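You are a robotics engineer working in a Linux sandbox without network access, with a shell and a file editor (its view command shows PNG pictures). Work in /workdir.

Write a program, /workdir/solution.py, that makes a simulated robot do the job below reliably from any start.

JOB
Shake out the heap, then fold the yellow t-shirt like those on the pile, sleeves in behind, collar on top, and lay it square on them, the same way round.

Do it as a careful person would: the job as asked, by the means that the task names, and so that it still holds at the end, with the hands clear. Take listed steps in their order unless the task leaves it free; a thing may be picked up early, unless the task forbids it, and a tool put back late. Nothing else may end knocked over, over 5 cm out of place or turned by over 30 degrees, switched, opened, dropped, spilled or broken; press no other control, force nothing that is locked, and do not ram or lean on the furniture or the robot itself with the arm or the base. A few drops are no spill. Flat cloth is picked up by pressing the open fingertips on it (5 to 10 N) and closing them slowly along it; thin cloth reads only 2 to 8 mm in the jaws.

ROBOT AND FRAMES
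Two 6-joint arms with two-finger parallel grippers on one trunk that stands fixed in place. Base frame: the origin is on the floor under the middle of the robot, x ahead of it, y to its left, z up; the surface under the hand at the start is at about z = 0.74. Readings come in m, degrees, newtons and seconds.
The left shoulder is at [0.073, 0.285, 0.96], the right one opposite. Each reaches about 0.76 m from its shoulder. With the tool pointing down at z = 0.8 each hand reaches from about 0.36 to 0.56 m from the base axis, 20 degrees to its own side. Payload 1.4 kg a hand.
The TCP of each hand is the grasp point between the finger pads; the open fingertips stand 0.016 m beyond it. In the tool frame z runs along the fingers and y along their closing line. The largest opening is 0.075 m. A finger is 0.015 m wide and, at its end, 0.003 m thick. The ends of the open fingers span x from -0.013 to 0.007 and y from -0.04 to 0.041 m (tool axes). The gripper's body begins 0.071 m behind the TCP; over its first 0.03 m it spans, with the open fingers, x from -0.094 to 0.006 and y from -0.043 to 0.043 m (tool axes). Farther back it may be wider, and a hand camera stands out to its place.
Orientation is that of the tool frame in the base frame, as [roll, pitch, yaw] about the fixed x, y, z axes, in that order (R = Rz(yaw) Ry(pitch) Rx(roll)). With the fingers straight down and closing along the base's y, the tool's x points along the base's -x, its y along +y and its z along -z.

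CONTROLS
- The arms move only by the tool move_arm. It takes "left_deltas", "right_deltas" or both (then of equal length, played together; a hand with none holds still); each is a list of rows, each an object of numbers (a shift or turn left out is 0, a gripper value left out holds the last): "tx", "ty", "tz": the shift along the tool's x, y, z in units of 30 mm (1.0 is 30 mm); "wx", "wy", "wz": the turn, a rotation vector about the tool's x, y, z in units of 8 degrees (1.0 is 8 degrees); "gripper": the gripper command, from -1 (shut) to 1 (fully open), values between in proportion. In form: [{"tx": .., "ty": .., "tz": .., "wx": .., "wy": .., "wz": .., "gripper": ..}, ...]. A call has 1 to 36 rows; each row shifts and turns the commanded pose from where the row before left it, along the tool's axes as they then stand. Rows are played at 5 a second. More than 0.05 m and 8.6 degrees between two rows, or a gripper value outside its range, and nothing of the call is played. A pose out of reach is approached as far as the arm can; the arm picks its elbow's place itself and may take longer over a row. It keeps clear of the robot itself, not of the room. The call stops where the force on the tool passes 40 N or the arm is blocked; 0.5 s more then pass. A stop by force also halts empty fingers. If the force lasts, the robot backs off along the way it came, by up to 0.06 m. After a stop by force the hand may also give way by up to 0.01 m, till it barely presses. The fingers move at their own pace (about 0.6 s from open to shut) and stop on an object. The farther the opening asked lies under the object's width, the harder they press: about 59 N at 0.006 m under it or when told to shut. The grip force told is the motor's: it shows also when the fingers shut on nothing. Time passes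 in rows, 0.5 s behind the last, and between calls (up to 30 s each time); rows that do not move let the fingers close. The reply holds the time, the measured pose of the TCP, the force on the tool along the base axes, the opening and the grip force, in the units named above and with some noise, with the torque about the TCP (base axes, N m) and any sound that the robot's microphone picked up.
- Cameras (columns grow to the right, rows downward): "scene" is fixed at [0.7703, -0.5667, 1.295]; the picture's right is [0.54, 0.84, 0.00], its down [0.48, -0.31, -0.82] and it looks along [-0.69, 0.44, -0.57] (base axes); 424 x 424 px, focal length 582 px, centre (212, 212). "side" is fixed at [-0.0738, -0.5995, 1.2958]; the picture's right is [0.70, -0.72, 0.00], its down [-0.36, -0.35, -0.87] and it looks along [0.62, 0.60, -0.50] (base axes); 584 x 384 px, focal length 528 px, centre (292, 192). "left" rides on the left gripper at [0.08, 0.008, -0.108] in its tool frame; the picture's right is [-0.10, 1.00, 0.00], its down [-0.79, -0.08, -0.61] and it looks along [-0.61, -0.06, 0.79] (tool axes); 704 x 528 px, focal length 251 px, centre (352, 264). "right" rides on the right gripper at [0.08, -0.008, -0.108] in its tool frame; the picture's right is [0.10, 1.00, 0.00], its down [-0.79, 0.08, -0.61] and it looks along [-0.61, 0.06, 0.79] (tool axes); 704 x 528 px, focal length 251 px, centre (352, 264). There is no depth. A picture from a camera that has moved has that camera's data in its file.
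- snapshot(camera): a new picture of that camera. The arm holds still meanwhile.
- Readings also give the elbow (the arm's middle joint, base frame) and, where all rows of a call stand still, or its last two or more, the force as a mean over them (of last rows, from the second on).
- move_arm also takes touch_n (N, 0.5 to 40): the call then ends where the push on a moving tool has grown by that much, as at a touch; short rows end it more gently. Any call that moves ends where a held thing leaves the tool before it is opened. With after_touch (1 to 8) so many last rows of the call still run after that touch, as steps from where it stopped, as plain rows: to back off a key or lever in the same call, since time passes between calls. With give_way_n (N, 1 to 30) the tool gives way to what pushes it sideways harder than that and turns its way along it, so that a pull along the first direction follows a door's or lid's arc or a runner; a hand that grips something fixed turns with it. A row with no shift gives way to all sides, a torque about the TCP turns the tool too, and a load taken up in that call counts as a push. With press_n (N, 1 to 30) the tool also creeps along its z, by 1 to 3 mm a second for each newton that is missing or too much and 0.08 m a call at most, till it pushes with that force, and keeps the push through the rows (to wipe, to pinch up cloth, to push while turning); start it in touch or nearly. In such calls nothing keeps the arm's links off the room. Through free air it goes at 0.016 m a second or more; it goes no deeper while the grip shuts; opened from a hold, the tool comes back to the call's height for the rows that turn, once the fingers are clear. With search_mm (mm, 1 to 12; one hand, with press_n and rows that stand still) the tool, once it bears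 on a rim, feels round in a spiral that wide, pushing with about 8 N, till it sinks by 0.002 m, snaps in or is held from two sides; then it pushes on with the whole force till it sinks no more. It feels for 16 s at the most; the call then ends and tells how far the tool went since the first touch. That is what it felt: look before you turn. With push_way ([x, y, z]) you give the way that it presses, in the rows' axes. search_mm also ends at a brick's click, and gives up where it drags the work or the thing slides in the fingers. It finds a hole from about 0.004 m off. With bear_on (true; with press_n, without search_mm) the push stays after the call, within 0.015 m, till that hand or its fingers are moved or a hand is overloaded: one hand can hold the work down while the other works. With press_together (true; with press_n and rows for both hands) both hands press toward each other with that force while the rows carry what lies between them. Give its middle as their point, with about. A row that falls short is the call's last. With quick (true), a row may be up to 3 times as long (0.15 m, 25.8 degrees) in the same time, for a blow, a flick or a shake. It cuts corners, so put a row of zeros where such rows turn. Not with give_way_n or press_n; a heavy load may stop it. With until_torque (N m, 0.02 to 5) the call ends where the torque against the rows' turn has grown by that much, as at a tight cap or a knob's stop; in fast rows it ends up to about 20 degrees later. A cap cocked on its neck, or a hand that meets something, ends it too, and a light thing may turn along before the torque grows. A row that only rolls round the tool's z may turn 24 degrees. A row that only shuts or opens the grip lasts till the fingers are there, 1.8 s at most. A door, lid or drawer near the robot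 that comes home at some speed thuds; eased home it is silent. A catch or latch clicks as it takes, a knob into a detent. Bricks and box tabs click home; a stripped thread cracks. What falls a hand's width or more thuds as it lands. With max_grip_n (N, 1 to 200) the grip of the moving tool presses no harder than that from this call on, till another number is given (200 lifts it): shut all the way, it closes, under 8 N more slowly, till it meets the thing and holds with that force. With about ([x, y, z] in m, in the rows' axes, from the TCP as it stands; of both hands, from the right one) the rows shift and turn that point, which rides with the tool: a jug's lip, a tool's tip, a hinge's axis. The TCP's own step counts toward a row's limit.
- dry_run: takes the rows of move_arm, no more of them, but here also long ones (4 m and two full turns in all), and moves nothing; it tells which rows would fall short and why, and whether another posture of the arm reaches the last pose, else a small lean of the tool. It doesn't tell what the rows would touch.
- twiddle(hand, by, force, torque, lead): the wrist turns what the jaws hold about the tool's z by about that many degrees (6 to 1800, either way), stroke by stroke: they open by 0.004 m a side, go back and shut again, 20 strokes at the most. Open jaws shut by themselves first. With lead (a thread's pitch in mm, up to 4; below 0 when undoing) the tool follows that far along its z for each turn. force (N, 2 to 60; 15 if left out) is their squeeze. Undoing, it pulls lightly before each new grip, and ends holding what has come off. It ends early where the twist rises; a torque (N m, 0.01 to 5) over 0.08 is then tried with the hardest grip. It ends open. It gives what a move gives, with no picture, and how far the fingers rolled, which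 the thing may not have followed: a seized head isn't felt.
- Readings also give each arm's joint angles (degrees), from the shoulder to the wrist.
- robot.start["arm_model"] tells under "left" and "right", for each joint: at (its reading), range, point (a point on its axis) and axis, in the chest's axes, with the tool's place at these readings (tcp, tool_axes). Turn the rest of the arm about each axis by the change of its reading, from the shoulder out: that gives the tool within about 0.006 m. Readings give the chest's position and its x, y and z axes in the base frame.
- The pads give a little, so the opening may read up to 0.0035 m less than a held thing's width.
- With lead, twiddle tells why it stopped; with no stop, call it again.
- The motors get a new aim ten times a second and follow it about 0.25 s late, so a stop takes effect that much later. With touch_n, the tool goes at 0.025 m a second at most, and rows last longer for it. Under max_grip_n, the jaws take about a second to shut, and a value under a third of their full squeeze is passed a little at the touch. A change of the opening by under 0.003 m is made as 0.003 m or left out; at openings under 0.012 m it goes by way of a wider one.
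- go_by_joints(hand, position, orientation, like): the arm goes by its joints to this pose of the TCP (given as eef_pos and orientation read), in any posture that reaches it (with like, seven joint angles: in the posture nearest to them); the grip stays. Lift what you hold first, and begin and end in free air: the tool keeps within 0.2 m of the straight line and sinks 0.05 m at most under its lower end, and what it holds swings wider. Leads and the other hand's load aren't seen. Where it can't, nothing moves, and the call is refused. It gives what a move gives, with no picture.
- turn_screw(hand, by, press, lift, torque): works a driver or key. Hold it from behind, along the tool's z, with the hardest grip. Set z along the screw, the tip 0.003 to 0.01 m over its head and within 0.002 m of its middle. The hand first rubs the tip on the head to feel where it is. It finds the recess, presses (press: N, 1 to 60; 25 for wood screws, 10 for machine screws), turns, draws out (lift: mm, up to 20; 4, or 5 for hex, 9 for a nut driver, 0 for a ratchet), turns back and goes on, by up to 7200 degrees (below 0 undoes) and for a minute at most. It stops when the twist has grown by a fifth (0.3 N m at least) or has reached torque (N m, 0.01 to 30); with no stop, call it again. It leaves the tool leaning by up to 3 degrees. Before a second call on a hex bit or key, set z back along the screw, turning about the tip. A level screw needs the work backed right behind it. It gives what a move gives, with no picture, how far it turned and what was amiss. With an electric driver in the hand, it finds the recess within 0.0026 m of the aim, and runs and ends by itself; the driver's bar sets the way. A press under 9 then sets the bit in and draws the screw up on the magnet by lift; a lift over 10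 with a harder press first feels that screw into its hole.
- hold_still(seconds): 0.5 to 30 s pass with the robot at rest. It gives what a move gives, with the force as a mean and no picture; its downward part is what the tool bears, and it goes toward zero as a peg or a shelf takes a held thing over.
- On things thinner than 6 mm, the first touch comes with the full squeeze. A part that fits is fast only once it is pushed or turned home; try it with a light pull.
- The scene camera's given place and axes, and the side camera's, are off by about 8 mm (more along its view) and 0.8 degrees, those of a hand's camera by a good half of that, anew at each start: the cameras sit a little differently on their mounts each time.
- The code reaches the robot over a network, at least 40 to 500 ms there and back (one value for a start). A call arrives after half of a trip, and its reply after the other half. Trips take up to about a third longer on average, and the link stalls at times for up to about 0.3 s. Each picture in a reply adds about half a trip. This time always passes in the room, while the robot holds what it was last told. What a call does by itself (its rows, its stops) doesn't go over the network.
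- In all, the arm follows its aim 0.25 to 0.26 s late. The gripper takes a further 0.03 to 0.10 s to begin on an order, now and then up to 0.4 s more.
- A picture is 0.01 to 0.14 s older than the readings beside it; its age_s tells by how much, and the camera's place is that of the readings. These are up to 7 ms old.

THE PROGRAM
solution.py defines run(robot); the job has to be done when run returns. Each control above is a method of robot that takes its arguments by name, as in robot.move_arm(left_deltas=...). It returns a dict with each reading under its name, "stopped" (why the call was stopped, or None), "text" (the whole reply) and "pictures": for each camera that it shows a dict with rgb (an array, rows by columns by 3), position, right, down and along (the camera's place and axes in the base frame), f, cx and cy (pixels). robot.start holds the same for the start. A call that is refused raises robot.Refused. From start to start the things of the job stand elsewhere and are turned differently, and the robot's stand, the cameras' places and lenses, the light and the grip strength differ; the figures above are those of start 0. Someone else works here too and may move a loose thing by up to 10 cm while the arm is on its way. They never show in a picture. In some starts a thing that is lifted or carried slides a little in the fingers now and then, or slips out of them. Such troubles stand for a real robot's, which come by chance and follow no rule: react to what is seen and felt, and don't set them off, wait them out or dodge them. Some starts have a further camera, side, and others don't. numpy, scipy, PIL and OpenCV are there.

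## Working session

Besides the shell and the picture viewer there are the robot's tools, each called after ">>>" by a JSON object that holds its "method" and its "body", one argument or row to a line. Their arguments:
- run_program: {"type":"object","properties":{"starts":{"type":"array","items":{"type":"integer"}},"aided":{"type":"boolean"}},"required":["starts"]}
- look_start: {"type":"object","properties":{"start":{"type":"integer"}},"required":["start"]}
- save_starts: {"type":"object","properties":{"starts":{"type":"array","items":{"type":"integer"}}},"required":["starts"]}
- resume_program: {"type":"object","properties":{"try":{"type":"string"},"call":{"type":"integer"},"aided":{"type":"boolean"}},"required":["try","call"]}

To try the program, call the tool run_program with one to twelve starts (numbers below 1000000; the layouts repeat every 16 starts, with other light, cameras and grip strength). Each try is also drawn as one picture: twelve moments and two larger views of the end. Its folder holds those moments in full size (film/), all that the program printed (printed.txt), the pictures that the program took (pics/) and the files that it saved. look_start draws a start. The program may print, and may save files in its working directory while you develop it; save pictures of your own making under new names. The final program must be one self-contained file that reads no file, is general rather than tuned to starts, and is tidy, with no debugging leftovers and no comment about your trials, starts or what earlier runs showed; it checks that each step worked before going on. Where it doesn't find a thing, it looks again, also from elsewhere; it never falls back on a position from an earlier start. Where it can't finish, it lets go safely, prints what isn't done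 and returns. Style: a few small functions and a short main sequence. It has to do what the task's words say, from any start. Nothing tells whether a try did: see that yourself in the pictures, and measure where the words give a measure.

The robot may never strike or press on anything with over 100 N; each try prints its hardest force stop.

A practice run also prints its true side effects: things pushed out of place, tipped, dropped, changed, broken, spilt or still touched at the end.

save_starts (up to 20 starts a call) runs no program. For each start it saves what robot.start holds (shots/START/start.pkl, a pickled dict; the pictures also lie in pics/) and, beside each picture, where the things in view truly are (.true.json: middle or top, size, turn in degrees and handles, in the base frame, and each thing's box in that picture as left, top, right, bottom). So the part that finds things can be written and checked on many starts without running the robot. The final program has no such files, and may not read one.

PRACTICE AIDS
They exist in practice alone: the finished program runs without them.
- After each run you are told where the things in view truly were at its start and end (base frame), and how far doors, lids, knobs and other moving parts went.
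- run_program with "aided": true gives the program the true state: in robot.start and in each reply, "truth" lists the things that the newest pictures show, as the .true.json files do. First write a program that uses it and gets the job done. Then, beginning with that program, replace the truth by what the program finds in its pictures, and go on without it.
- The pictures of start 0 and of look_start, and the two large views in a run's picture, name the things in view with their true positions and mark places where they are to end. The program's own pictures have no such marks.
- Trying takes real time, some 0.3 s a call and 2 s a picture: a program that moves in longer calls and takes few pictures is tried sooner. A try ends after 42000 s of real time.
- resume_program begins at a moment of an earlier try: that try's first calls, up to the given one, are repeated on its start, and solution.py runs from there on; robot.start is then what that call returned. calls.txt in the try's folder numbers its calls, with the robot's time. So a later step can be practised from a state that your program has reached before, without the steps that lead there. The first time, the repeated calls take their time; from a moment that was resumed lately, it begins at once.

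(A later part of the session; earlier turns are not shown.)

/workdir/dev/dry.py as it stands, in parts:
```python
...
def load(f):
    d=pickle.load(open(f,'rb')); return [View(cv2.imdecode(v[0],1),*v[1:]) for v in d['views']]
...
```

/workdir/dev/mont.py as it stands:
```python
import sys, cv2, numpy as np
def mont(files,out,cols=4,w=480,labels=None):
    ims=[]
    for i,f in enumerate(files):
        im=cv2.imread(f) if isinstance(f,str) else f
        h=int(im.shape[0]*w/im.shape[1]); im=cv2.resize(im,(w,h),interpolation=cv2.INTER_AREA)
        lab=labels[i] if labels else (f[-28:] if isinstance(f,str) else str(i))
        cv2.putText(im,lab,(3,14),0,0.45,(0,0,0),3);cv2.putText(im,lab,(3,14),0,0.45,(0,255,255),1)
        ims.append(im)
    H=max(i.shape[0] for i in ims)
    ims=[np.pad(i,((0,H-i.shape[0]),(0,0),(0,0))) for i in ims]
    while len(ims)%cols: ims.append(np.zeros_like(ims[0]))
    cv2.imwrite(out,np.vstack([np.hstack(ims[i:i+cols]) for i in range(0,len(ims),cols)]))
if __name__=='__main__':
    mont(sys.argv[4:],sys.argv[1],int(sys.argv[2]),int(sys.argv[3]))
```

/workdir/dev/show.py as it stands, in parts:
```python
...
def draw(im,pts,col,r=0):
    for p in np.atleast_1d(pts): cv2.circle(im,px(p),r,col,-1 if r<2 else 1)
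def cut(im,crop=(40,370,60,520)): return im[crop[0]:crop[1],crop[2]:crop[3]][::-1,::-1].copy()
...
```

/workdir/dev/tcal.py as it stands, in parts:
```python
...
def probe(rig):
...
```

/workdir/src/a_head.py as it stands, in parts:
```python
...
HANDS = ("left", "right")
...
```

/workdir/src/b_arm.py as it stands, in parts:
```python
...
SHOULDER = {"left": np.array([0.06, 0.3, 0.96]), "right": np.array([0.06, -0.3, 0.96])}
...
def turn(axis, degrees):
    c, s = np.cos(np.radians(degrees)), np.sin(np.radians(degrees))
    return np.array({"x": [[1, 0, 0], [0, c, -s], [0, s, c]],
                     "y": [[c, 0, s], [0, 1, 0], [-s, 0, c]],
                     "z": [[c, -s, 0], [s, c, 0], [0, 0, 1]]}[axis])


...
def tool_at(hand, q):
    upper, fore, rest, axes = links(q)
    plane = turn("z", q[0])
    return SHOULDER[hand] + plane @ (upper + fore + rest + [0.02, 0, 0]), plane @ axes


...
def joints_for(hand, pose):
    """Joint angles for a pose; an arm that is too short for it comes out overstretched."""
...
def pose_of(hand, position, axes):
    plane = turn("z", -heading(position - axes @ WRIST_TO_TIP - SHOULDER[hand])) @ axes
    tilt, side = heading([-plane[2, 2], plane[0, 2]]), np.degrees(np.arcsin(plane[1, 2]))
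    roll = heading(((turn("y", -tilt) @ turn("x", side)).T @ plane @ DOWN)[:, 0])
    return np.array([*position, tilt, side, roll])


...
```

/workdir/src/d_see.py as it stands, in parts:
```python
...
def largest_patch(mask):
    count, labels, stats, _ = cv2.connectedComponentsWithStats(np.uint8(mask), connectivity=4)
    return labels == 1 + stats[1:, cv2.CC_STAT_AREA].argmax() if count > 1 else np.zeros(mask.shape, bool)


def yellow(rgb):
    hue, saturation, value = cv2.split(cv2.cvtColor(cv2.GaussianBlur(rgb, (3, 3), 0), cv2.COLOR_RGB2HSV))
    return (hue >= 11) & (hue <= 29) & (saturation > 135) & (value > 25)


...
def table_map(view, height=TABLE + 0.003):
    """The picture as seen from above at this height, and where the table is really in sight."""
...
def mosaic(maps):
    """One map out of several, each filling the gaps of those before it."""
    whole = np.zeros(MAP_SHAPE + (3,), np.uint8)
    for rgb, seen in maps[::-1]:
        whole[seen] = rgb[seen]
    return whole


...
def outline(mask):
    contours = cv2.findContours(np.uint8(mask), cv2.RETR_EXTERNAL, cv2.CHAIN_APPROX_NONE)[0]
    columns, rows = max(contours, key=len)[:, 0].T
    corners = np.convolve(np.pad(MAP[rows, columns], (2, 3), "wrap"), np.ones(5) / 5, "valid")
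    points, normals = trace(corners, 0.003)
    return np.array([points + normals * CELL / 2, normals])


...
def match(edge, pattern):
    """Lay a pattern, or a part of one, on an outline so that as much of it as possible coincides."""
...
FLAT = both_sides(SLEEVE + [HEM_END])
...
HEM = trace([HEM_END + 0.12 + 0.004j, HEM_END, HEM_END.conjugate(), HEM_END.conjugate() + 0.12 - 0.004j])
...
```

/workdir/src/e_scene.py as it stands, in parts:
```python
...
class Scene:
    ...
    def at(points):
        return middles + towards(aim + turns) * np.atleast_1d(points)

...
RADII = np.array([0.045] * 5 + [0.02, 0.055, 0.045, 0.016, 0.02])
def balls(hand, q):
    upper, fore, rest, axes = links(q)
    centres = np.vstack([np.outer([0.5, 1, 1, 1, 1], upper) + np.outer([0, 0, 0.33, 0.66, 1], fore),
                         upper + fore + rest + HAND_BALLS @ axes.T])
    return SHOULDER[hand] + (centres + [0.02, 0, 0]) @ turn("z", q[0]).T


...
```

>>> {"method": "run_program", "body": {
  "starts": [0,3,5],
  "aided": true
}}

```text
start 0: the program ran to its end; ended at 53 s after 333 calls; force stops 0; side effects: none; picture: runs/008_start0/film.png
truly, at the start (base frame, m): yellow t-shirt middle [0.434, -0.311, 0.772], its own corners (two of the hem, then the upper outer ends) [[0.43, -0.232, 0.741], [0.438, -0.304, 0.741], [0.336, -0.36, 0.741], [0.511, -0.256, 0.741]], the middle of its top edge [0.412, -0.395, 0.745], 20% lying open; folded pink t-shirt middle [0.438, 0.077, 0.771], turned -69.0 degrees; folded blue t-shirt middle [0.446, 0.086, 0.75], turned -72.0 degrees
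truly, at the end (base frame, m): yellow t-shirt middle [0.434, -0.311, 0.772], its own corners (two of the hem, then the upper outer ends) [[0.43, -0.232, 0.741], [0.438, -0.304, 0.741], [0.336, -0.36, 0.741], [0.511, -0.256, 0.741]], the middle of its top edge [0.412, -0.395, 0.745], 20% lying open; folded pink t-shirt middle [0.438, 0.077, 0.771], turned -69.0 degrees; folded blue t-shirt middle [0.446, 0.086, 0.75], turned -72.0 degrees

start 3: the program ran to its end; ended at 101 s after 333 calls; force stops 0; side effects: none; picture: runs/008_start3/film.png
truly, at the start (base frame, m): yellow t-shirt middle [0.384, -0.311, 0.772], its own corners (two of the hem, then the upper outer ends) [[0.38, -0.232, 0.741], [0.388, -0.304, 0.741], [0.286, -0.36, 0.741], [0.461, -0.256, 0.741]], the middle of its top edge [0.362, -0.395, 0.745], 20% lying open; folded pink t-shirt middle [0.329, 0.084, 0.771], turned -102.0 degrees; folded blue t-shirt middle [0.339, 0.082, 0.75], turned -104.0 degrees; mini blender base middle [0.589, -0.553, 0.782], turned -90.0 degrees
truly, at the end (base frame, m): yellow t-shirt middle [0.384, -0.311, 0.772], its own corners (two of the hem, then the upper outer ends) [[0.38, -0.232, 0.741], [0.388, -0.304, 0.741], [0.286, -0.36, 0.741], [0.461, -0.256, 0.741]], the middle of its top edge [0.362, -0.395, 0.745], 20% lying open; folded pink t-shirt middle [0.329, 0.084, 0.771], turned -102.0 degrees; folded blue t-shirt middle [0.339, 0.082, 0.75], turned -104.0 degrees; mini blender base middle [0.589, -0.553, 0.782], turned -90.0 degrees

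start 5: the program ran to its end; ended at 40 s after 333 calls; force stops 0; side effects: none; picture: runs/008_start5/film.png
truly, at the start (base frame, m): yellow t-shirt middle [0.312, -0.308, 0.774], its own corners (two of the hem, then the upper outer ends) [[0.268, -0.301, 0.741], [0.318, -0.281, 0.742], [0.428, -0.299, 0.741], [0.272, -0.366, 0.741]], the middle of its top edge [0.342, -0.309, 0.796], 18% lying open; folded pink t-shirt middle [0.381, 0.074, 0.771], turned -94.0 degrees; folded blue t-shirt middle [0.391, 0.073, 0.75], turned -96.0 degrees; mini blender base middle [0.539, -0.553, 0.782], turned -90.0 degrees
truly, at the end (base frame, m): yellow t-shirt middle [0.312, -0.308, 0.774], its own corners (two of the hem, then the upper outer ends) [[0.268, -0.301, 0.741], [0.318, -0.281, 0.742], [0.428, -0.299, 0.741], [0.272, -0.366, 0.741]], the middle of its top edge [0.342, -0.309, 0.796], 18% lying open; folded pink t-shirt middle [0.381, 0.074, 0.771], turned -94.0 degrees; folded blue t-shirt middle [0.391, 0.073, 0.75], turned -96.0 degrees; mini blender base middle [0.539, -0.553, 0.782], turned -90.0 degrees; leaflet middle [0.724, -0.038, 0.873], turned -90.0 degrees
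```

```bash
cd /workdir && python3 - <<'E'
import pickle,glob,re,collections
P=sum((pickle.load(open(f,'rb')) for f in glob.glob('runs/008_*/probe.pkl')),[])
print(len(P))
for i in (0,1,2,3,111,112,222,223,224,225): print(P[i][0],repr(P[i][2][:600]))
print(collections.Counter((p[0],tuple(re.findall(r'row (\d): ([^;]*);',p[2]))) for p in P).most_common(30))
E
```

```text
990
right "right hand would fall short: row 3 (row 3: the arm would meet the robot's body; short by 0.086 m and 0.0 degrees; no clear posture reaches the last pose from here)"
right "right hand would fall short: row 3 (row 3: the arm would meet the robot's body; short by 0.088 m and 0.0 degrees; no clear posture reaches the last pose from here)"
right 'right hand would fall short: row 1, 2, 3 (row 1: joint 4 at its end (1 is at the shoulder); short by 0.075 m and 37.0 degrees; no clear posture reaches the last pose from here)'
right "right hand would fall short: row 3 (row 3: the arm would meet the robot's body; short by 0.095 m and 0.0 degrees; no clear posture reaches the last pose from here)"
left 'left hand would fall short: row 1 (row 1: joint 4 at its end (1 is at the shoulder); short by 0.014 m and 44.0 degrees; another posture of the arm reaches the last pose)'
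left "left hand would fall short: row 3 (row 3: the arm would meet the robot's body; short by 0.14 m and 0.0 degrees; no clear posture reaches the last pose from here)"
both 'left hand would fall short: row 3 (row 3: the arm would meet the other arm; short by 0.023 m and 0.0 degrees; another posture of the arm reaches the last pose)\nright hand would fall short: row 3 (row 3: the arm would meet the other arm; short by 0.023 m and 0.0 degrees; another posture of the arm reaches the last pose)'
both 'left hand would fall short: row 3 (row 3: the arm would meet the other arm; short by 0.067 m and 0.0 degrees; another posture of the arm reaches the last pose)\nright hand would fall short: row 3 (row 3: the arm would meet the other arm; short by 0.066 m and 0.0 degrees; no clear posture reaches the last pose from here; it does with the tool turned by [5.0, -14.0, -1.0] degrees about the base axes)'
both 'every row is in reach'
both 'left hand would fall short: row 3 (row 3: the arm would meet the other arm; short by 0.07 m and 0.0 degrees; another posture of the arm reaches the last pose)\nright hand would fall short: row 3 (row 3: the arm would meet the other arm; short by 0.065 m and 0.0 degrees; no clear posture reaches the last pose from here; it does with the tool turned by [28.0, 2.0, 12.0] degrees about the base axes)'
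[(('left', (('3', "the arm would meet the robot's body"),)), 273), (('right', (('3', "the arm would meet the robot's body"),)), 225), (('both', (('3', 'the arm would meet the other arm'), ('3', 'the arm would meet the other arm'))), 163), (('both', ()), 103), (('right', ()), 67), (('left', (('1', 'joint 4 at its end (1 is at the shoulder)'),)), 46), (('right', (('1', 'joint 4 at its end (1 is at the shoulder)'),)), 35), (('both', (('2', "the arm would meet the robot's body"), ('3', 'the arm would meet the other arm'))), 22), (('both', (('2', "the arm would meet the robot's body"),)), 21), (('both', (('3', 'the arm would meet the other arm'),)), 20), (('left', ()), 10), (('right', (('3', 'joint 6 at its end (1 is at the shoulder)'),)), 2), (('right', (('3', 'joint 4 at its end (1 is at the shoulder)'),)), 1), (('left', (('3', 'joint 3 at its end (1 is at the shoulder)'),)), 1), (('both', (('3', 'the arm would meet the other arm'), ('2', 'the arm would meet the other arm'))), 1)]
```

```bash
cd /workdir && cat > dev/fitbody.py <<'E'
import pickle,glob,re,os,numpy as np
os.makedirs('/tmp/dry',exist_ok=True)
src=''.join(open(f).read() for f in sorted(glob.glob('/workdir/src/[a-e]_*.py'))); exec(src)
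np.set_printoptions(precision=3,suppress=True,linewidth=200)
P=sum((pickle.load(open(f,'rb')) for f in glob.glob('/workdir/runs/008_*/probe.pkl')),[])
B=[];FREE=[];AA=[]
for mode,plan,text in P:
    f=re.findall(r'row (\d): ([^;]*); short by ([\d.]+) m',text)
    if mode!='both':
        (a,A),(b,_)=plan[mode][1:]
        if len(f)==1 and f[0][0]=='3' and 'body' in f[0][1]: B.append((mode,b+[float(f[0][2]),0,0],A))
        if not f: FREE.append((mode,b,A))
    elif len(f)==2 and all(x[0]=='3' and 'other' in x[1] for x in f):
        q={}
        for h,x in zip(HANDS,f):
            (a,A),(b,_)=plan[h][1:]; q[h]=joints_for(h,pose_of(h,b+(a-b)/np.linalg.norm(a-b)*float(x[2]),A))
        AA.append(q)
print(len(B),len(FREE),len(AA))
def clear(pts,rad,h,beam):
    bx,z0,z1,r,ztop=beam
    d1=np.hypot(np.maximum(pts[...,0]-bx,0),np.maximum(np.maximum(z0-pts[...,2],pts[...,2]-z1),0))
    s=np.array([SHOULDER[k] for k in h])[:,None]
    d2=np.sqrt((pts[...,0]-s[...,0])**2+(pts[...,1]-s[...,1])**2+np.maximum(np.maximum(0.87-pts[...,2],pts[...,2]-ztop),0)**2)-r
    return np.minimum(d1,d2)-rad,d1<d2
def pts(L,HB):
    return np.array([p+(HB*[1,1 if h=='right' else -1,1])@A.T for h,p,A in L])
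HB=np.array([[-0.003,0,-0.005],[-0.012, 0, -0.05], [-0.041, 0, -0.11], [-0.041, 0, -0.18], [0.083, 0, -0.124], [0.03, 0, -0.15]]); R=np.array([.012,.02,.055,.045,.016,.02])
beam=[.12,.81,.87,.04,.98]
if __name__=='__main__':
    c,isb=clear(pts(B,HB),R,[b[0] for b in B],beam); j=c.argmin(1); m=c.min(1); k=isb[np.arange(len(j)),j]
    for i in range(len(R)):
        for kk in (True,False):
            s=(j==i)&(k==kk)
            if s.any(): print(i,'beam' if kk else 'column',s.sum(),np.percentile(m[s],[0,10,50,90,100]))
    def res(x):
        hb=x[:18].reshape(6,3); r=x[18:24]; bm=x[24:]
        c=clear(pts(B,hb),r,[b[0] for b in B],bm)[0].min(1); f=clear(pts(FREE,hb),r,[b[0] for b in FREE],bm)[0].min(1)
        return np.r_[c,np.minimum(f,0),0.3*(x-x0)]
    x0=np.r_[HB.ravel(),R,beam]; x=least_squares(res,x0,loss='soft_l1',f_scale=.004).x
    print(x[:18].reshape(6,3),x[18:24],x[24:]); print(np.percentile(res(x)[:len(B)],[0,2,10,50,90,98,100]))
    g=[]
    for q in AA:
        l,r=(balls(h,q[h]) for h in HANDS); b=np.linalg.norm(l[:,None]-r,axis=2)-RADII[:,None]-RADII; g.append((b.min(),*divmod(b.argmin(),10)))
    g=np.array(g); print('arms',np.percentile(g[:,0],[0,2,10,50,90,98,100]))
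    for key in sorted(set(map(tuple,g[:,1:]))):
        s=(g[:,1:]==key).all(1); print(np.int32(key),s.sum(),np.percentile(g[s,0],[0,50,100]))
E
python3 dev/fitbody.py
```

```text
498 77 163
0 beam 29 [-0.006  0.008  0.049  0.056  0.059]
1 beam 12 [0.038 0.044 0.049 0.053 0.06 ]
1 column 3 [0.027 0.028 0.03  0.034 0.035]
2 beam 139 [-0.023  0.029  0.041  0.052  0.058]
2 column 8 [0.002 0.014 0.035 0.037 0.038]
3 beam 9 [0.018 0.021 0.029 0.041 0.044]
3 column 2 [0.001 0.001 0.003 0.004 0.004]
4 beam 252 [-0.016 -0.009  0.026  0.052  0.062]
4 column 43 [0.    0.013 0.027 0.039 0.055]
5 column 1 [0.011 0.011 0.011 0.011 0.011]
[[ 0.01  -0.    -0.003]
 [ 0.009  0.01  -0.048]
 [-0.037  0.012 -0.109]
 [-0.042  0.001 -0.183]
 [ 0.081  0.001 -0.124]
 [ 0.032 -0.004 -0.147]] [ 0.     0.     0.     0.    -0.017  0.   ] [0.235 0.803 0.929 0.075 0.994]
[-0.003 -0.    -0.    -0.    -0.    -0.     0.007]
arms [-0.053 -0.039 -0.03  -0.003  0.019  0.037  0.055]
[3 4] 1 [0.023 0.023 0.023]
[4 3] 2 [-0.025 -0.013 -0.001]
[4 4] 1 [0.03 0.03 0.03]
[6 6] 145 [-0.049 -0.003  0.043]
[6 7] 3 [0.019 0.036 0.055]
[6 8] 8 [-0.048 -0.022  0.001]
[7 3] 1 [0.024 0.024 0.024]
[7 4] 1 [0.042 0.042 0.042]
[8 6] 1 [-0.053 -0.053 -0.053]
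```

```bash
cd /workdir && python3 - <<'E'
exec(open('dev/fitbody.py').read().split("if __name__")[0])
x=np.array([b[1][0] for b in B]); print(np.histogram(x,np.arange(0.1,0.34,0.01))[0])
c,isb=clear(pts(B,HB),R,[b[0] for b in B],beam); m=c.min(1); j=c.argmin(1)
im=np.full((700,1500,3),255,np.uint8)
for b,mm,jj in zip(B,m,j):
    p=b[1]+HB[jj]*[1,1 if b[0]=='right' else -1,1]@b[2].T
    col=[(0,0,0),(128,128,0),(255,0,0),(255,0,255),(0,0,255),(0,200,0)][jj]
    cv2.circle(im,(int((p[1]+.65)*900),int(700-(mm+.03)*6000)),3,col,-1)
    cv2.circle(im,(1000+int((p[0]-R[jj]-.08)*2500),int(700-(p[2]-.7)*1500)),3,col,-1)
cv2.line(im,(0,520),(1000,520),(0,0,0)); 
for y in (-.3,0,.3): cv2.line(im,(int((y+.65)*900),0),(int((y+.65)*900),700),(200,200,200))
cv2.rectangle(im,(1000,int(700-.17*1500)),(1100,int(700-.11*1500)),(0,0,0))
cv2.imwrite('dev/m1.png',im)
E
```

```text
498 77 163
[ 1  4  3  4  7  6 16 39 81 65 70 50 29 18 18 23 14  8 11  7  9  7  8]
```

View /workdir/dev/m1.png

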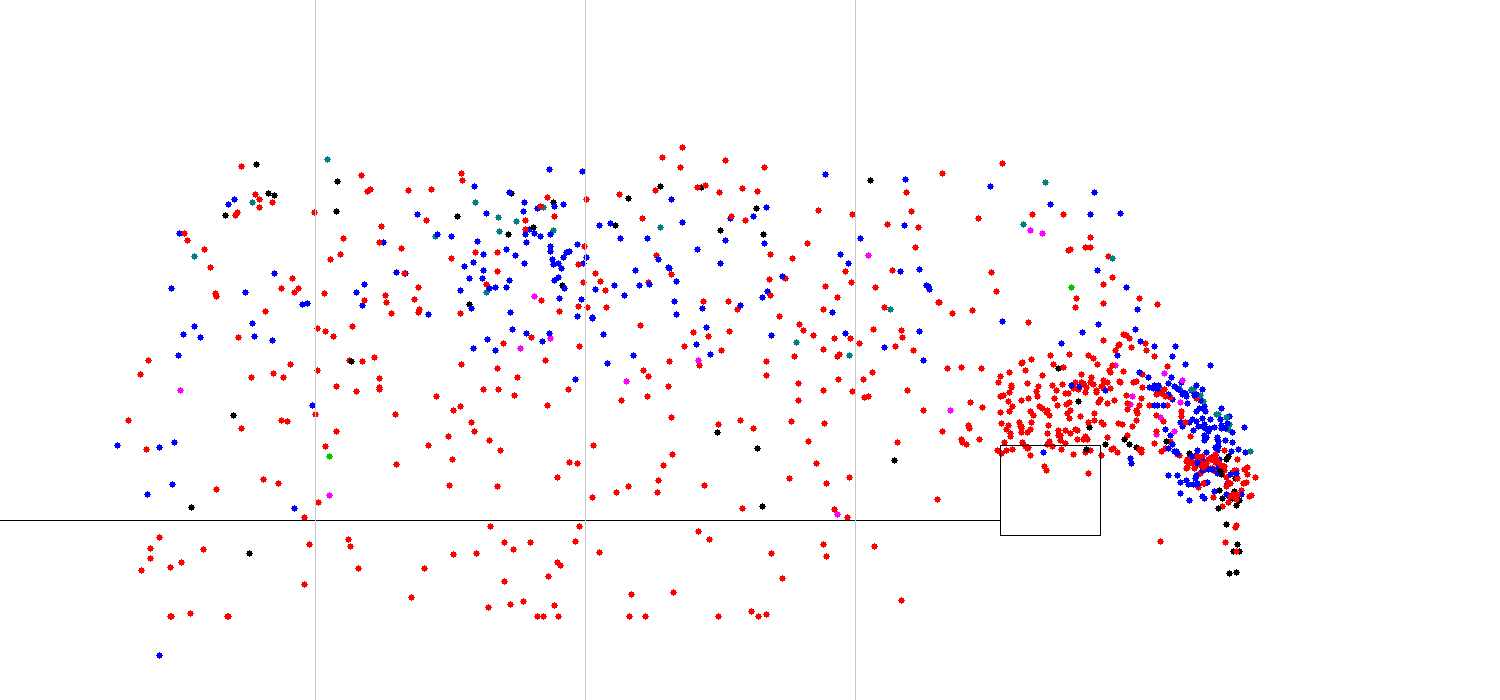

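```bash
cd /workdir && python3 - <<'E'
exec(open('dev/fitbody.py').read().split("if __name__")[0])
hs=[b[0] for b in B]
def clear2(p,rad,h,x):
    bx,z0,z1,r,ztop,cx,ylim=x
    d1=np.sqrt(np.maximum(p[...,0]-bx,0)**2+np.maximum(np.maximum(z0-p[...,2],p[...,2]-z1),0)**2+np.maximum(abs(p[...,1])-ylim,0)**2)
    s=np.array([SHOULDER[k] for k in h])[:,None]
    d2=np.sqrt((p[...,0]-cx)**2+(p[...,1]-s[...,1])**2+np.maximum(p[...,2]-ztop,0)**2)-r
    return np.minimum(d1,d2)-rad,d1<d2
for b0 in ([.16,.6,.81,.06,.98,.06,.5],[.16,.75,.82,.05,.98,.07,.42]):
  for free in (0,1):
    x0=np.r_[HB.ravel(),R,b0]
    def res(x):
        hb=x[:18].reshape(6,3); r=x[18:24]
        c=clear2(pts(B,hb),r,hs,x[24:])[0].min(1); f=clear2(pts(FREE,hb),r,[b[0] for b in FREE],x[24:])[0].min(1)
        return np.r_[c,np.minimum(f,0),(0.5 if free else 30)*(x-x0)[:24],0.01*(x-x0)[24:]]
    x=least_squares(res,x0,loss='soft_l1',f_scale=.004).x
    if free: print(x[:18].reshape(6,3),x[18:24])
    print(x[24:],np.percentile(res(x)[:len(B)],[0,2,10,50,90,98,100]))
c,isb=clear2(pts(B,x[:18].reshape(6,3)),x[18:24],hs,x[24:]); m=c.min(1); j=c.argmin(1); k=isb[np.arange(len(j)),j]
for i in range(len(R)):
    for kk in (True,False):
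        s=(j==i)&(k==kk)
        if s.any(): print(i,'beam' if kk else 'column',s.sum(),np.percentile(m[s],[0,10,50,90,100]))
E
```

```text
498 77 163
[0.169 0.6   0.856 0.072 0.965 0.052 0.437] [-0.023 -0.018 -0.012  0.     0.008  0.012  0.053]
[[ 0.033  0.009  0.001]
 [-0.012 -0.006 -0.077]
 [-0.048  0.007 -0.11 ]
 [-0.041 -0.    -0.181]
 [ 0.079  0.008 -0.147]
 [ 0.027  0.006 -0.149]] [ 0.  0.  0.  0. -0.  0.]
[0.228 0.6   0.924 0.068 1.018 0.054 0.464] [-0.005 -0.    -0.    -0.    -0.     0.     0.005]
[ 0.166  0.725  1.004  0.082  0.922 -0.035  0.415] [-0.046 -0.042 -0.02  -0.003  0.012  0.02   0.029]
[[-0.007  0.001 -0.017]
 [-0.024 -0.    -0.072]
 [-0.062  0.002 -0.087]
 [-0.042  0.001 -0.18 ]
 [ 0.086 -0.007 -0.134]
 [ 0.03  -0.    -0.15 ]] [0.033 0.055 0.054 0.04  0.026 0.02 ]
[0.157 0.82  0.849 0.057 0.976 0.053 0.427] [-0.022 -0.012 -0.006 -0.     0.005  0.008  0.048]
0 beam 60 [-0.005 -0.003 -0.     0.005  0.048]
1 beam 223 [-0.012 -0.007  0.     0.005  0.009]
1 column 12 [-0.012 -0.008  0.004  0.012  0.014]
2 beam 66 [-0.006 -0.003  0.     0.002  0.003]
2 column 1 [0.003 0.003 0.003 0.003 0.003]
3 beam 1 [-0. -0. -0. -0. -0.]
3 column 2 [-0.002 -0.002 -0.     0.001  0.001]
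4 beam 85 [-0.005 -0.002 -0.     0.003  0.012]
4 column 47 [-0.022 -0.013 -0.     0.007  0.01 ]
5 column 1 [-0. -0. -0. -0. -0.]
```

```bash
cd /workdir && cat > dev/fitbody2.py <<'E'
exec(open('/workdir/dev/fitbody.py').read().split("if __name__")[0])
hs=[b[0] for b in B]; hf=[b[0] for b in FREE]
def model(x):
    c=x[:26]
    hb=np.array([[c[0],0,c[1]],[c[2],c[3],c[4]],[c[2],-c[3],c[4]],[c[5],c[6],c[7]],[c[5],-c[6],c[7]],[c[8],0,c[9]],[c[10],0,c[11]],[c[12],0,c[13]],[c[14],0,c[15]]])
    r=c[[16,17,17,18,18,19,20,21,22]]
    return hb,r,c[23],c[24],c[25]
x0=np.r_[-.008,-.04, -.012,.022,-.1, -.07,.022,-.1, -.041,-.14, -.041,-.19, .083,-.124, .03,-.14, .025,.024,.024,.04,.04,.02,.02,  .04,.015,0., .16,.82,.85,.06,.98,.06,.43]
def clear2(p,rad,h,x):
    bx,z0,z1,r,ztop,cx,ylim=x
    d1=np.sqrt(np.maximum(p[...,0]-bx,0)**2+np.maximum(np.maximum(z0-p[...,2],p[...,2]-z1),0)**2+np.maximum(abs(p[...,1])-ylim,0)**2)+np.minimum(0,np.maximum(p[...,0]-bx,np.maximum(z0-p[...,2],p[...,2]-z1)))*(abs(p[...,1])<ylim)
    s=np.array([SHOULDER[k] for k in h])[:,None]
    d2=np.sqrt((p[...,0]-cx)**2+(p[...,1]-s[...,1])**2+np.maximum(p[...,2]-ztop,0)**2)-r
    return np.minimum(d1,d2)-rad,d1<d2
PRE={h:(np.array([balls(h,q[h])[:5] for q in AA]),np.array([tool_at(h,q[h])[0] for q in AA]),np.array([tool_at(h,q[h])[1] for q in AA])) for h in HANDS}
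def gaps(hb,r,ra):
    l,rr=(np.concatenate([PRE[h][0],PRE[h][1][:,None]+np.einsum('nij,kj->nki',PRE[h][2],hb)],1) for h in HANDS); R=np.r_[[ra]*5,r]
    return (np.linalg.norm(l[:,:,None]-rr[:,None],axis=3)-R[:,None]-R).reshape(len(l),-1)
def res(x):
    hb,r,ra,margin,_=model(x)
    c=clear2(pts(B,hb),r,hs,x[26:])[0].min(1); f=clear2(pts(FREE,hb),r,hf,x[26:])[0].min(1)
    return np.r_[c,gaps(hb,r,ra).min(1)-margin,np.minimum(f,0),0.4*(x-x0)[:26],0.02*(x-x0)[26:]]
x=least_squares(res,x0,loss='soft_l1',f_scale=.004).x
hb,r,ra,margin,_=model(x); print(np.c_[hb,r],ra,margin,x[26:]); e=res(x); pc=[0,2,10,50,90,98,100]
print(np.percentile(e[:len(B)],pc),np.percentile(e[len(B):len(B)+len(AA)],pc))
c,isb=clear2(pts(B,hb),r,hs,x[26:]); m=c.min(1); j=c.argmin(1); k=isb[np.arange(len(j)),j]
for i in range(len(r)):
    for kk in (True,False):
        s=(j==i)&(k==kk)
        if s.any(): print(i,'beam' if kk else 'column',s.sum(),np.percentile(m[s],[0,10,50,90,100]))
g=gaps(hb,r,ra); j=g.argmin(1)
for key in sorted(set(j)): print(np.subtract(divmod(key,14),5),(j==key).sum(),np.percentile(g.min(1)[j==key]-margin,[0,50,100]),end='; ')
E
python3 dev/fitbody2.py
```

```text
498 77 163
[[-0.012  0.    -0.027  0.038]
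 [-0.     0.032 -0.068  0.022]
 [-0.    -0.032 -0.068  0.022]
 [-0.087  0.032 -0.075  0.02 ]
 [-0.087 -0.032 -0.075  0.02 ]
 [-0.032  0.    -0.135  0.038]
 [-0.04   0.    -0.211  0.075]
 [ 0.094  0.    -0.136  0.02 ]
 [ 0.031  0.    -0.141  0.021]] 0.041050533929873845 -0.01370357641739171 [0.155 0.804 0.854 0.056 0.976 0.055 0.433]
[-0.039 -0.013 -0.003 -0.     0.006  0.011  0.044] [-0.025 -0.019 -0.011  0.     0.008  0.018  0.025]
0 beam 80 [-0.011 -0.004 -0.     0.006  0.044]
0 column 1 [-0.003 -0.003 -0.003 -0.003 -0.003]
1 beam 124 [-0.006 -0.003 -0.001  0.002  0.011]
1 column 8 [-0.013 -0.005  0.002  0.008  0.013]
2 beam 83 [-0.005 -0.002 -0.     0.003  0.017]
2 column 6 [-0.011 -0.008  0.002  0.008  0.01 ]
3 beam 59 [-0.004 -0.002 -0.     0.004  0.011]
3 column 1 [0.011 0.011 0.011 0.011 0.011]
4 beam 4 [0.001 0.001 0.002 0.004 0.005]
5 beam 4 [0.003 0.003 0.005 0.009 0.01 ]
6 beam 5 [-0.02  -0.02  -0.006  0.002  0.005]
6 column 5 [-0.039 -0.037 -0.019  0.002  0.004]
7 beam 71 [-0.008 -0.004  0.     0.007  0.012]
7 column 44 [-0.023 -0.014  0.     0.008  0.013]
8 beam 3 [-0.001 -0.001  0.     0.001  0.001]
[0 0] 2 [-0.     0.001  0.001]; [2 1] 14 [-0.004  0.002  0.007]; [2 2] 1 [0.007 0.007 0.007]; [2 7] 1 [-0.012 -0.012 -0.012]; [3 3] 2 [0.003 0.004 0.006]; [3 4] 25 [-0.019 -0.001  0.015]; [3 5] 2 [0.001 0.002 0.002]; [3 6] 1 [0. 0. 0.]; [4 1] 6 [-0.004 -0.001  0.002]; [4 3] 17 [-0.019  0.     0.012]; [4 4] 2 [-0.004  0.002  0.007]; [4 5] 7 [-0.006 -0.002  0.004]; [5 3] 7 [-0.011  0.     0.002]; [5 4] 3 [-0.005  0.004  0.006]; [5 7] 2 [-0.024 -0.013 -0.002]; [ 6 -2] 2 [-0.007  0.001  0.009]; [6 6] 68 [-0.014  0.001  0.025]; [7 5] 1 [-0.025 -0.025 -0.025]; 
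```

```bash
cd /workdir && cat dev/show.py && python3 dev/show.py dev/m1.png 4 480 runs/005_start*/d0*_after_shake.pkl runs/005_start{5,6}/d04* && ls runs/005_start*/d0*_after_shake.pkl runs/005_start{5,6}/d04* && python3 dev/show.py dev/m2.png 4 480 runs/005_start*/d*_after_sleeves.pkl runs/005_start11/d07*; ls runs/005_start*/d*_after_sleeves.pkl
```

```text
import sys,glob,pickle,time; sys.path.insert(0,'/workdir/dev')
from mont import mont
exec(''.join(open(f).read() for f in sorted(glob.glob('/workdir/src/[a-d]_*.py'))))
np.set_printoptions(precision=3, suppress=True, linewidth=170)
def load(f):
    d=pickle.load(open(f,'rb')); d['views']=[View(cv2.imdecode(v[0],1),*v[1:]) for v in d['views']]; return d
def mos(f,z=TABLE+.003):
    d=load(f); vs=d['views'][::-1] if '/004_' in f else d['views']; return mosaic([table_map(v,z) for v in vs])
def px(p): c=(p-MAP_CORNER)/CELL; return int(round(c.imag)),int(round(c.real))
def draw(im,pts,col,r=0):
    for p in np.atleast_1d(pts): cv2.circle(im,px(p),r,col,-1 if r<2 else 1)
def cut(im,crop=(40,370,60,520)): return im[crop[0]:crop[1],crop[2]:crop[3]][::-1,::-1].copy()
def top(f,crop=(40,370,60,520),marks=True):
    out=mos(f)[...,::-1].copy(); d=pickle.load(open(f,'rb')); t=d.get('truth')
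    if t and marks:
        for p,c in zip(t['own_corners']+[t['neck']],[(255,0,0),(255,200,0),(0,0,255),(255,0,255),(0,160,0)]): draw(out,complex(*p[:2]),c,3)
    return cut(out,crop)
if __name__=='__main__':
    fs=sys.argv[4:]; mont([top(f) if f.endswith('pkl') else f for f in fs],sys.argv[1],int(sys.argv[2]),int(sys.argv[3]),[f.split('/')[-2][9:]+' '+f.split('/')[-1][:-4] for f in fs])
runs/005_start0/d04_after_shake.pkl
runs/005_start10/d04_after_shake.pkl
runs/005_start11/d04_after_shake.pkl
runs/005_start14/d04_after_shake.pkl
runs/005_start2/d04_after_shake.pkl
runs/005_start3/d04_after_shake.pkl
runs/005_start4/d04_after_shake.pkl
runs/005_start5/d04_after_shake.pkl
runs/005_start5/d04_after_shake.pkl
runs/005_start6/d04_after_shake.pkl
runs/005_start6/d04_after_shake.pkl
runs/005_start7/d04_after_shake.pkl
runs/005_start0/d06_after_sleeves.pkl
runs/005_start0/d09_after_sleeves.pkl
runs/005_start11/d06_after_sleeves.pkl
runs/005_start3/d06_after_sleeves.pkl
```

View /workdir/dev/m1.png

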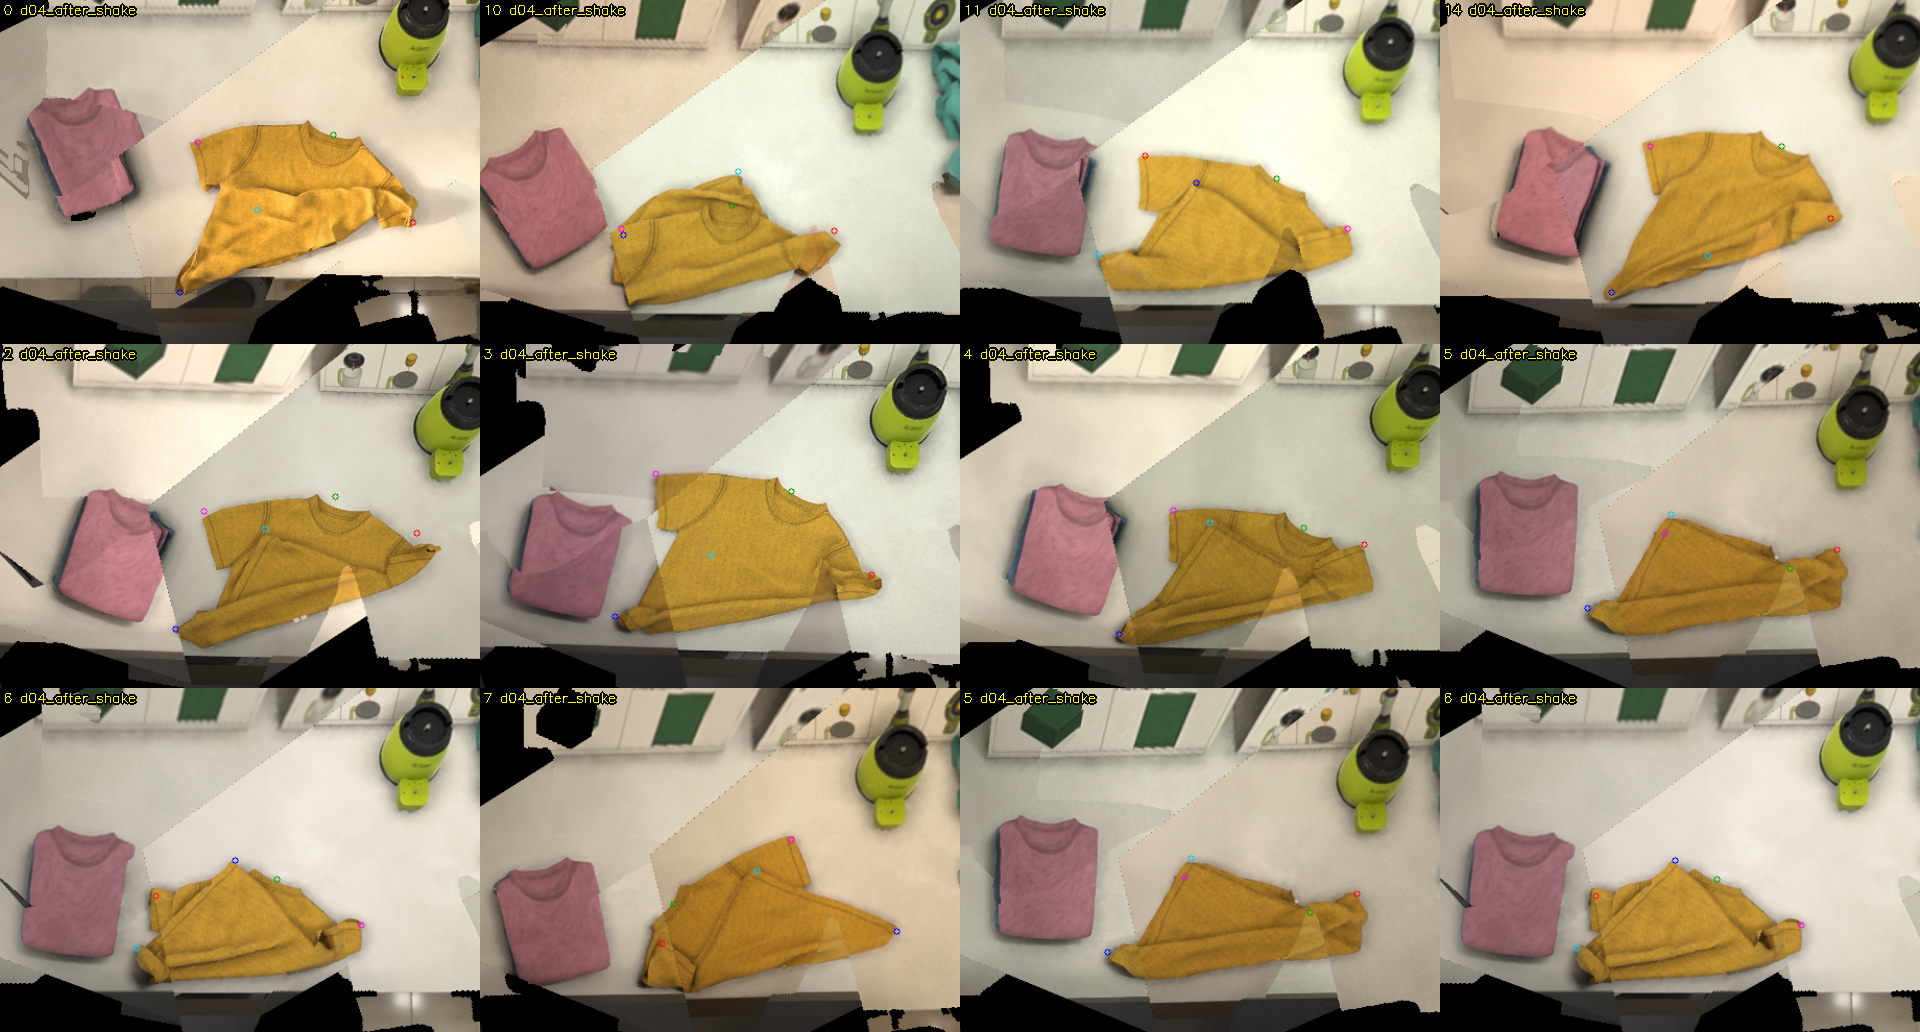

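View /workdir/dev/m2.png

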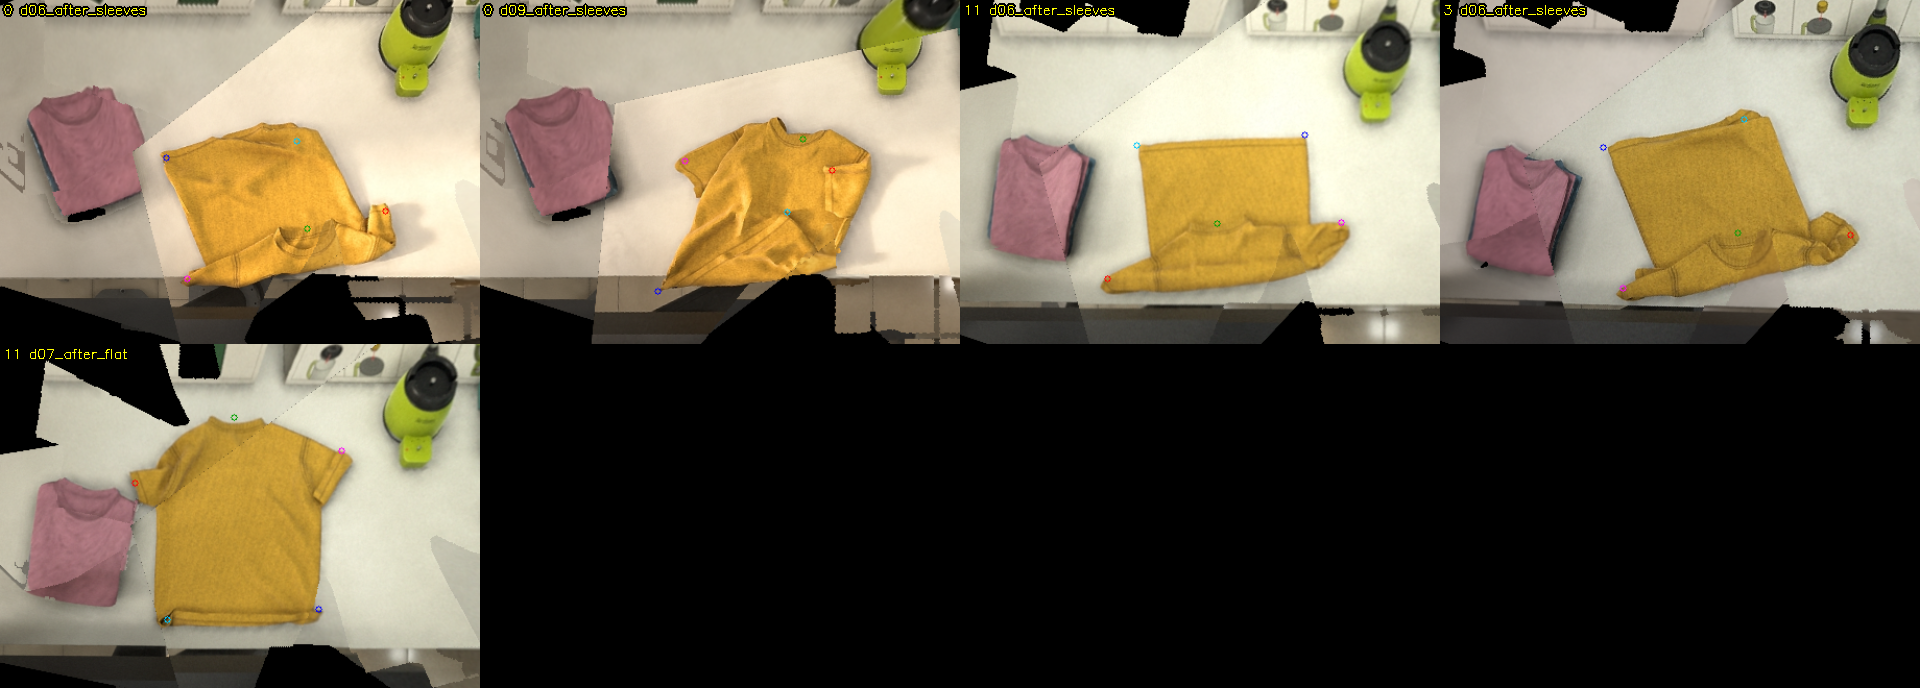

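```bash
cd /workdir && for s in 2 4 14; do echo == $s; tail -n 22 runs/005_start$s/log.txt | grep -v "^  *\^" | cut -c1-200 | grep -E "stretch|pressed|shut|INTERR|line|Interr" | tail -9; done; grep -E "pressed" runs/005_start1/log.txt | cut -c1-150; python3 - <<'E'
s=open('/workdir/dev/fitbody2.py').read()
s=s.replace("""np.array([balls(h,q[h])[:5] for q in AA])""","""np.array([np.vstack([balls(h,q[h])[:5],balls(h,q[h])[4]]) for q in AA])""")
s=s.replace("def gaps(hb,r,ra):","""WR={h:np.array([turn('z',q[h][0])@turn('y',q[h][1]+q[h][2]+q[h][3]-180) for q in AA]) for h in HANDS}
def gaps(hb,r,ra,w):
    for h in HANDS: PRE[h][0][:,5]=PRE[h][0][:,4]+WR[h]@np.array([w[0],0,w[1]])""").replace("R=np.r_[[ra]*5,r]","R=np.r_[[ra]*5,w[2],r]")
s=s.replace("gaps(hb,r,ra)","gaps(hb,r,ra,x[33:])").replace("x[26:])[0]","x[26:33])[0]").replace("hs,x[26:])","hs,x[26:33])").replace(".06,.43]",".06,.43, .04,-.074,.04]").replace("divmod(key,14),5","divmod(key,15),6")
open('/workdir/dev/fitbody2.py','w').write(s)
E
python3 dev/fitbody2.py | head -13
```

```text
== 2
 152.7  1227 stretch 0.445 0.443 2.0
 153.6  1237 stretch 0.47 0.462 2.4
 154.5  1246 stretch 0.495 0.478 3.2
  File "solution.py", line 832, in run
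  File "solution.py", line 808, in main
  File "solution.py", line 440, in look
  File "solution.py", line 170, in move
    raise Interrupted(self.reading["stopped"])
<run_path>.Interrupted: stopped in row 1 (left hand): the arm was blocked (hand on the robot's body); the commanded pose is now the measured one
== 4
 143.6  1255 stretch 0.395 0.388 2.1
 144.4  1266 stretch 0.42 0.405 1.5
 145.3  1278 stretch 0.445 0.42 3.6
  File "solution.py", line 832, in run
  File "solution.py", line 808, in main
  File "solution.py", line 440, in look
  File "solution.py", line 170, in move
    raise Interrupted(self.reading["stopped"])
<run_path>.Interrupted: stopped in row 17 (left hand): the arm was blocked (arm near the robot's body); the commanded pose is now the measured one
== 14
 147.8  1203 stretch 0.393 0.383 1.8
 148.7  1211 stretch 0.418 0.399 1.7
 149.6  1219 stretch 0.443 0.414 3.2
  File "solution.py", line 832, in run
  File "solution.py", line 808, in main
  File "solution.py", line 440, in look
  File "solution.py", line 170, in move
    raise Interrupted(self.reading["stopped"])
<run_path>.Interrupted: stopped in row 17 (left hand): the arm was blocked (arm near the robot's body); the commanded pose is now the measured one
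  46.2    78 pressed {'right': ((9.8), -0.2, [0.22, -0.26, 0.74, 0.0, 0.0, 0.0])}
  58.9   334 pressed {'left': ((16.8), 0.7, [0.37, -0.13, 0.74, 9.26, -0.0, -0.0])}
  84.5   419 pressed {'right': ((132.1), -0.8, [0.21, -0.29, 0.74, -6.71, -0.0, 0.0])}
 102.0   433 pressed {'right': ((136.1), 1.0, [0.21, -0.29, 0.74, -5.58, 0.04, -0.37])}
498 77 163
[[-0.012  0.    -0.025  0.034]
 [-0.002  0.03  -0.07   0.019]
 [-0.002 -0.03  -0.07   0.019]
 [-0.077  0.024 -0.082  0.026]
 [-0.077 -0.024 -0.082  0.026]
 [-0.059  0.    -0.166  0.04 ]
 [-0.049  0.    -0.209  0.045]
 [ 0.09   0.    -0.138  0.019]
 [ 0.027  0.    -0.143  0.021]] 0.06245284300852352 -0.03132130837454827 [ 0.159  0.803  0.856  0.06   0.977  0.054  0.437  0.075 -0.078  0.042]
[-0.022 -0.011 -0.004 -0.     0.005  0.01   0.045] [-0.029 -0.016 -0.008 -0.     0.008  0.014  0.02 ]
0 beam 85 [-0.011 -0.004 -0.     0.005  0.045]
1 beam 119 [-0.007 -0.002 -0.     0.002  0.01 ]
```

```bash
cd /workdir && python3 - <<'E'
exec(open('dev/show.py').read().split("if __name__")[0])
ims=[]
for f,pat in (('runs/005_start11/d07_after_flat.pkl',FLAT),('runs/005_start11/d06_after_sleeves.pkl',HEM)):
    d=load(f)
    for vs in (d['views'],d['views'][1:2]):
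        m=mosaic([table_map(v) for v in vs]); e=outline(largest_patch(yellow(m))); fit=match(e,pat); im=m[...,::-1].copy(); draw(im,fit.at(pat[0]),(255,0,0)); print(fit)
        ims.append(cut(im,(70,340,130,440)))
mont(ims,'dev/m1.png',2,800)
E
```

```text
Fit(origin=np.complex128(0.6191094539873558-0.21511321083259416j), way=np.complex128(0.9999999999948981+3.194356936914687e-06j), share=np.float64(0.520724112699742))
Fit(origin=np.complex128(0.598699074035008-0.252106490954116j), way=np.complex128(0.9952847680387008-0.09699603347637231j), share=np.float64(0.40494127232379684))
Fit(origin=np.complex128(0.049233185444768006-0.2848539548180167j), way=np.complex128(-0.99913348904159-0.041620560731194065j), share=np.float64(0.9799425117976541))
Fit(origin=np.complex128(0.04628168984218291-0.28040114770004604j), way=np.complex128(-0.999052901551019-0.0435120661712332j), share=np.float64(0.9485983864133516))
```

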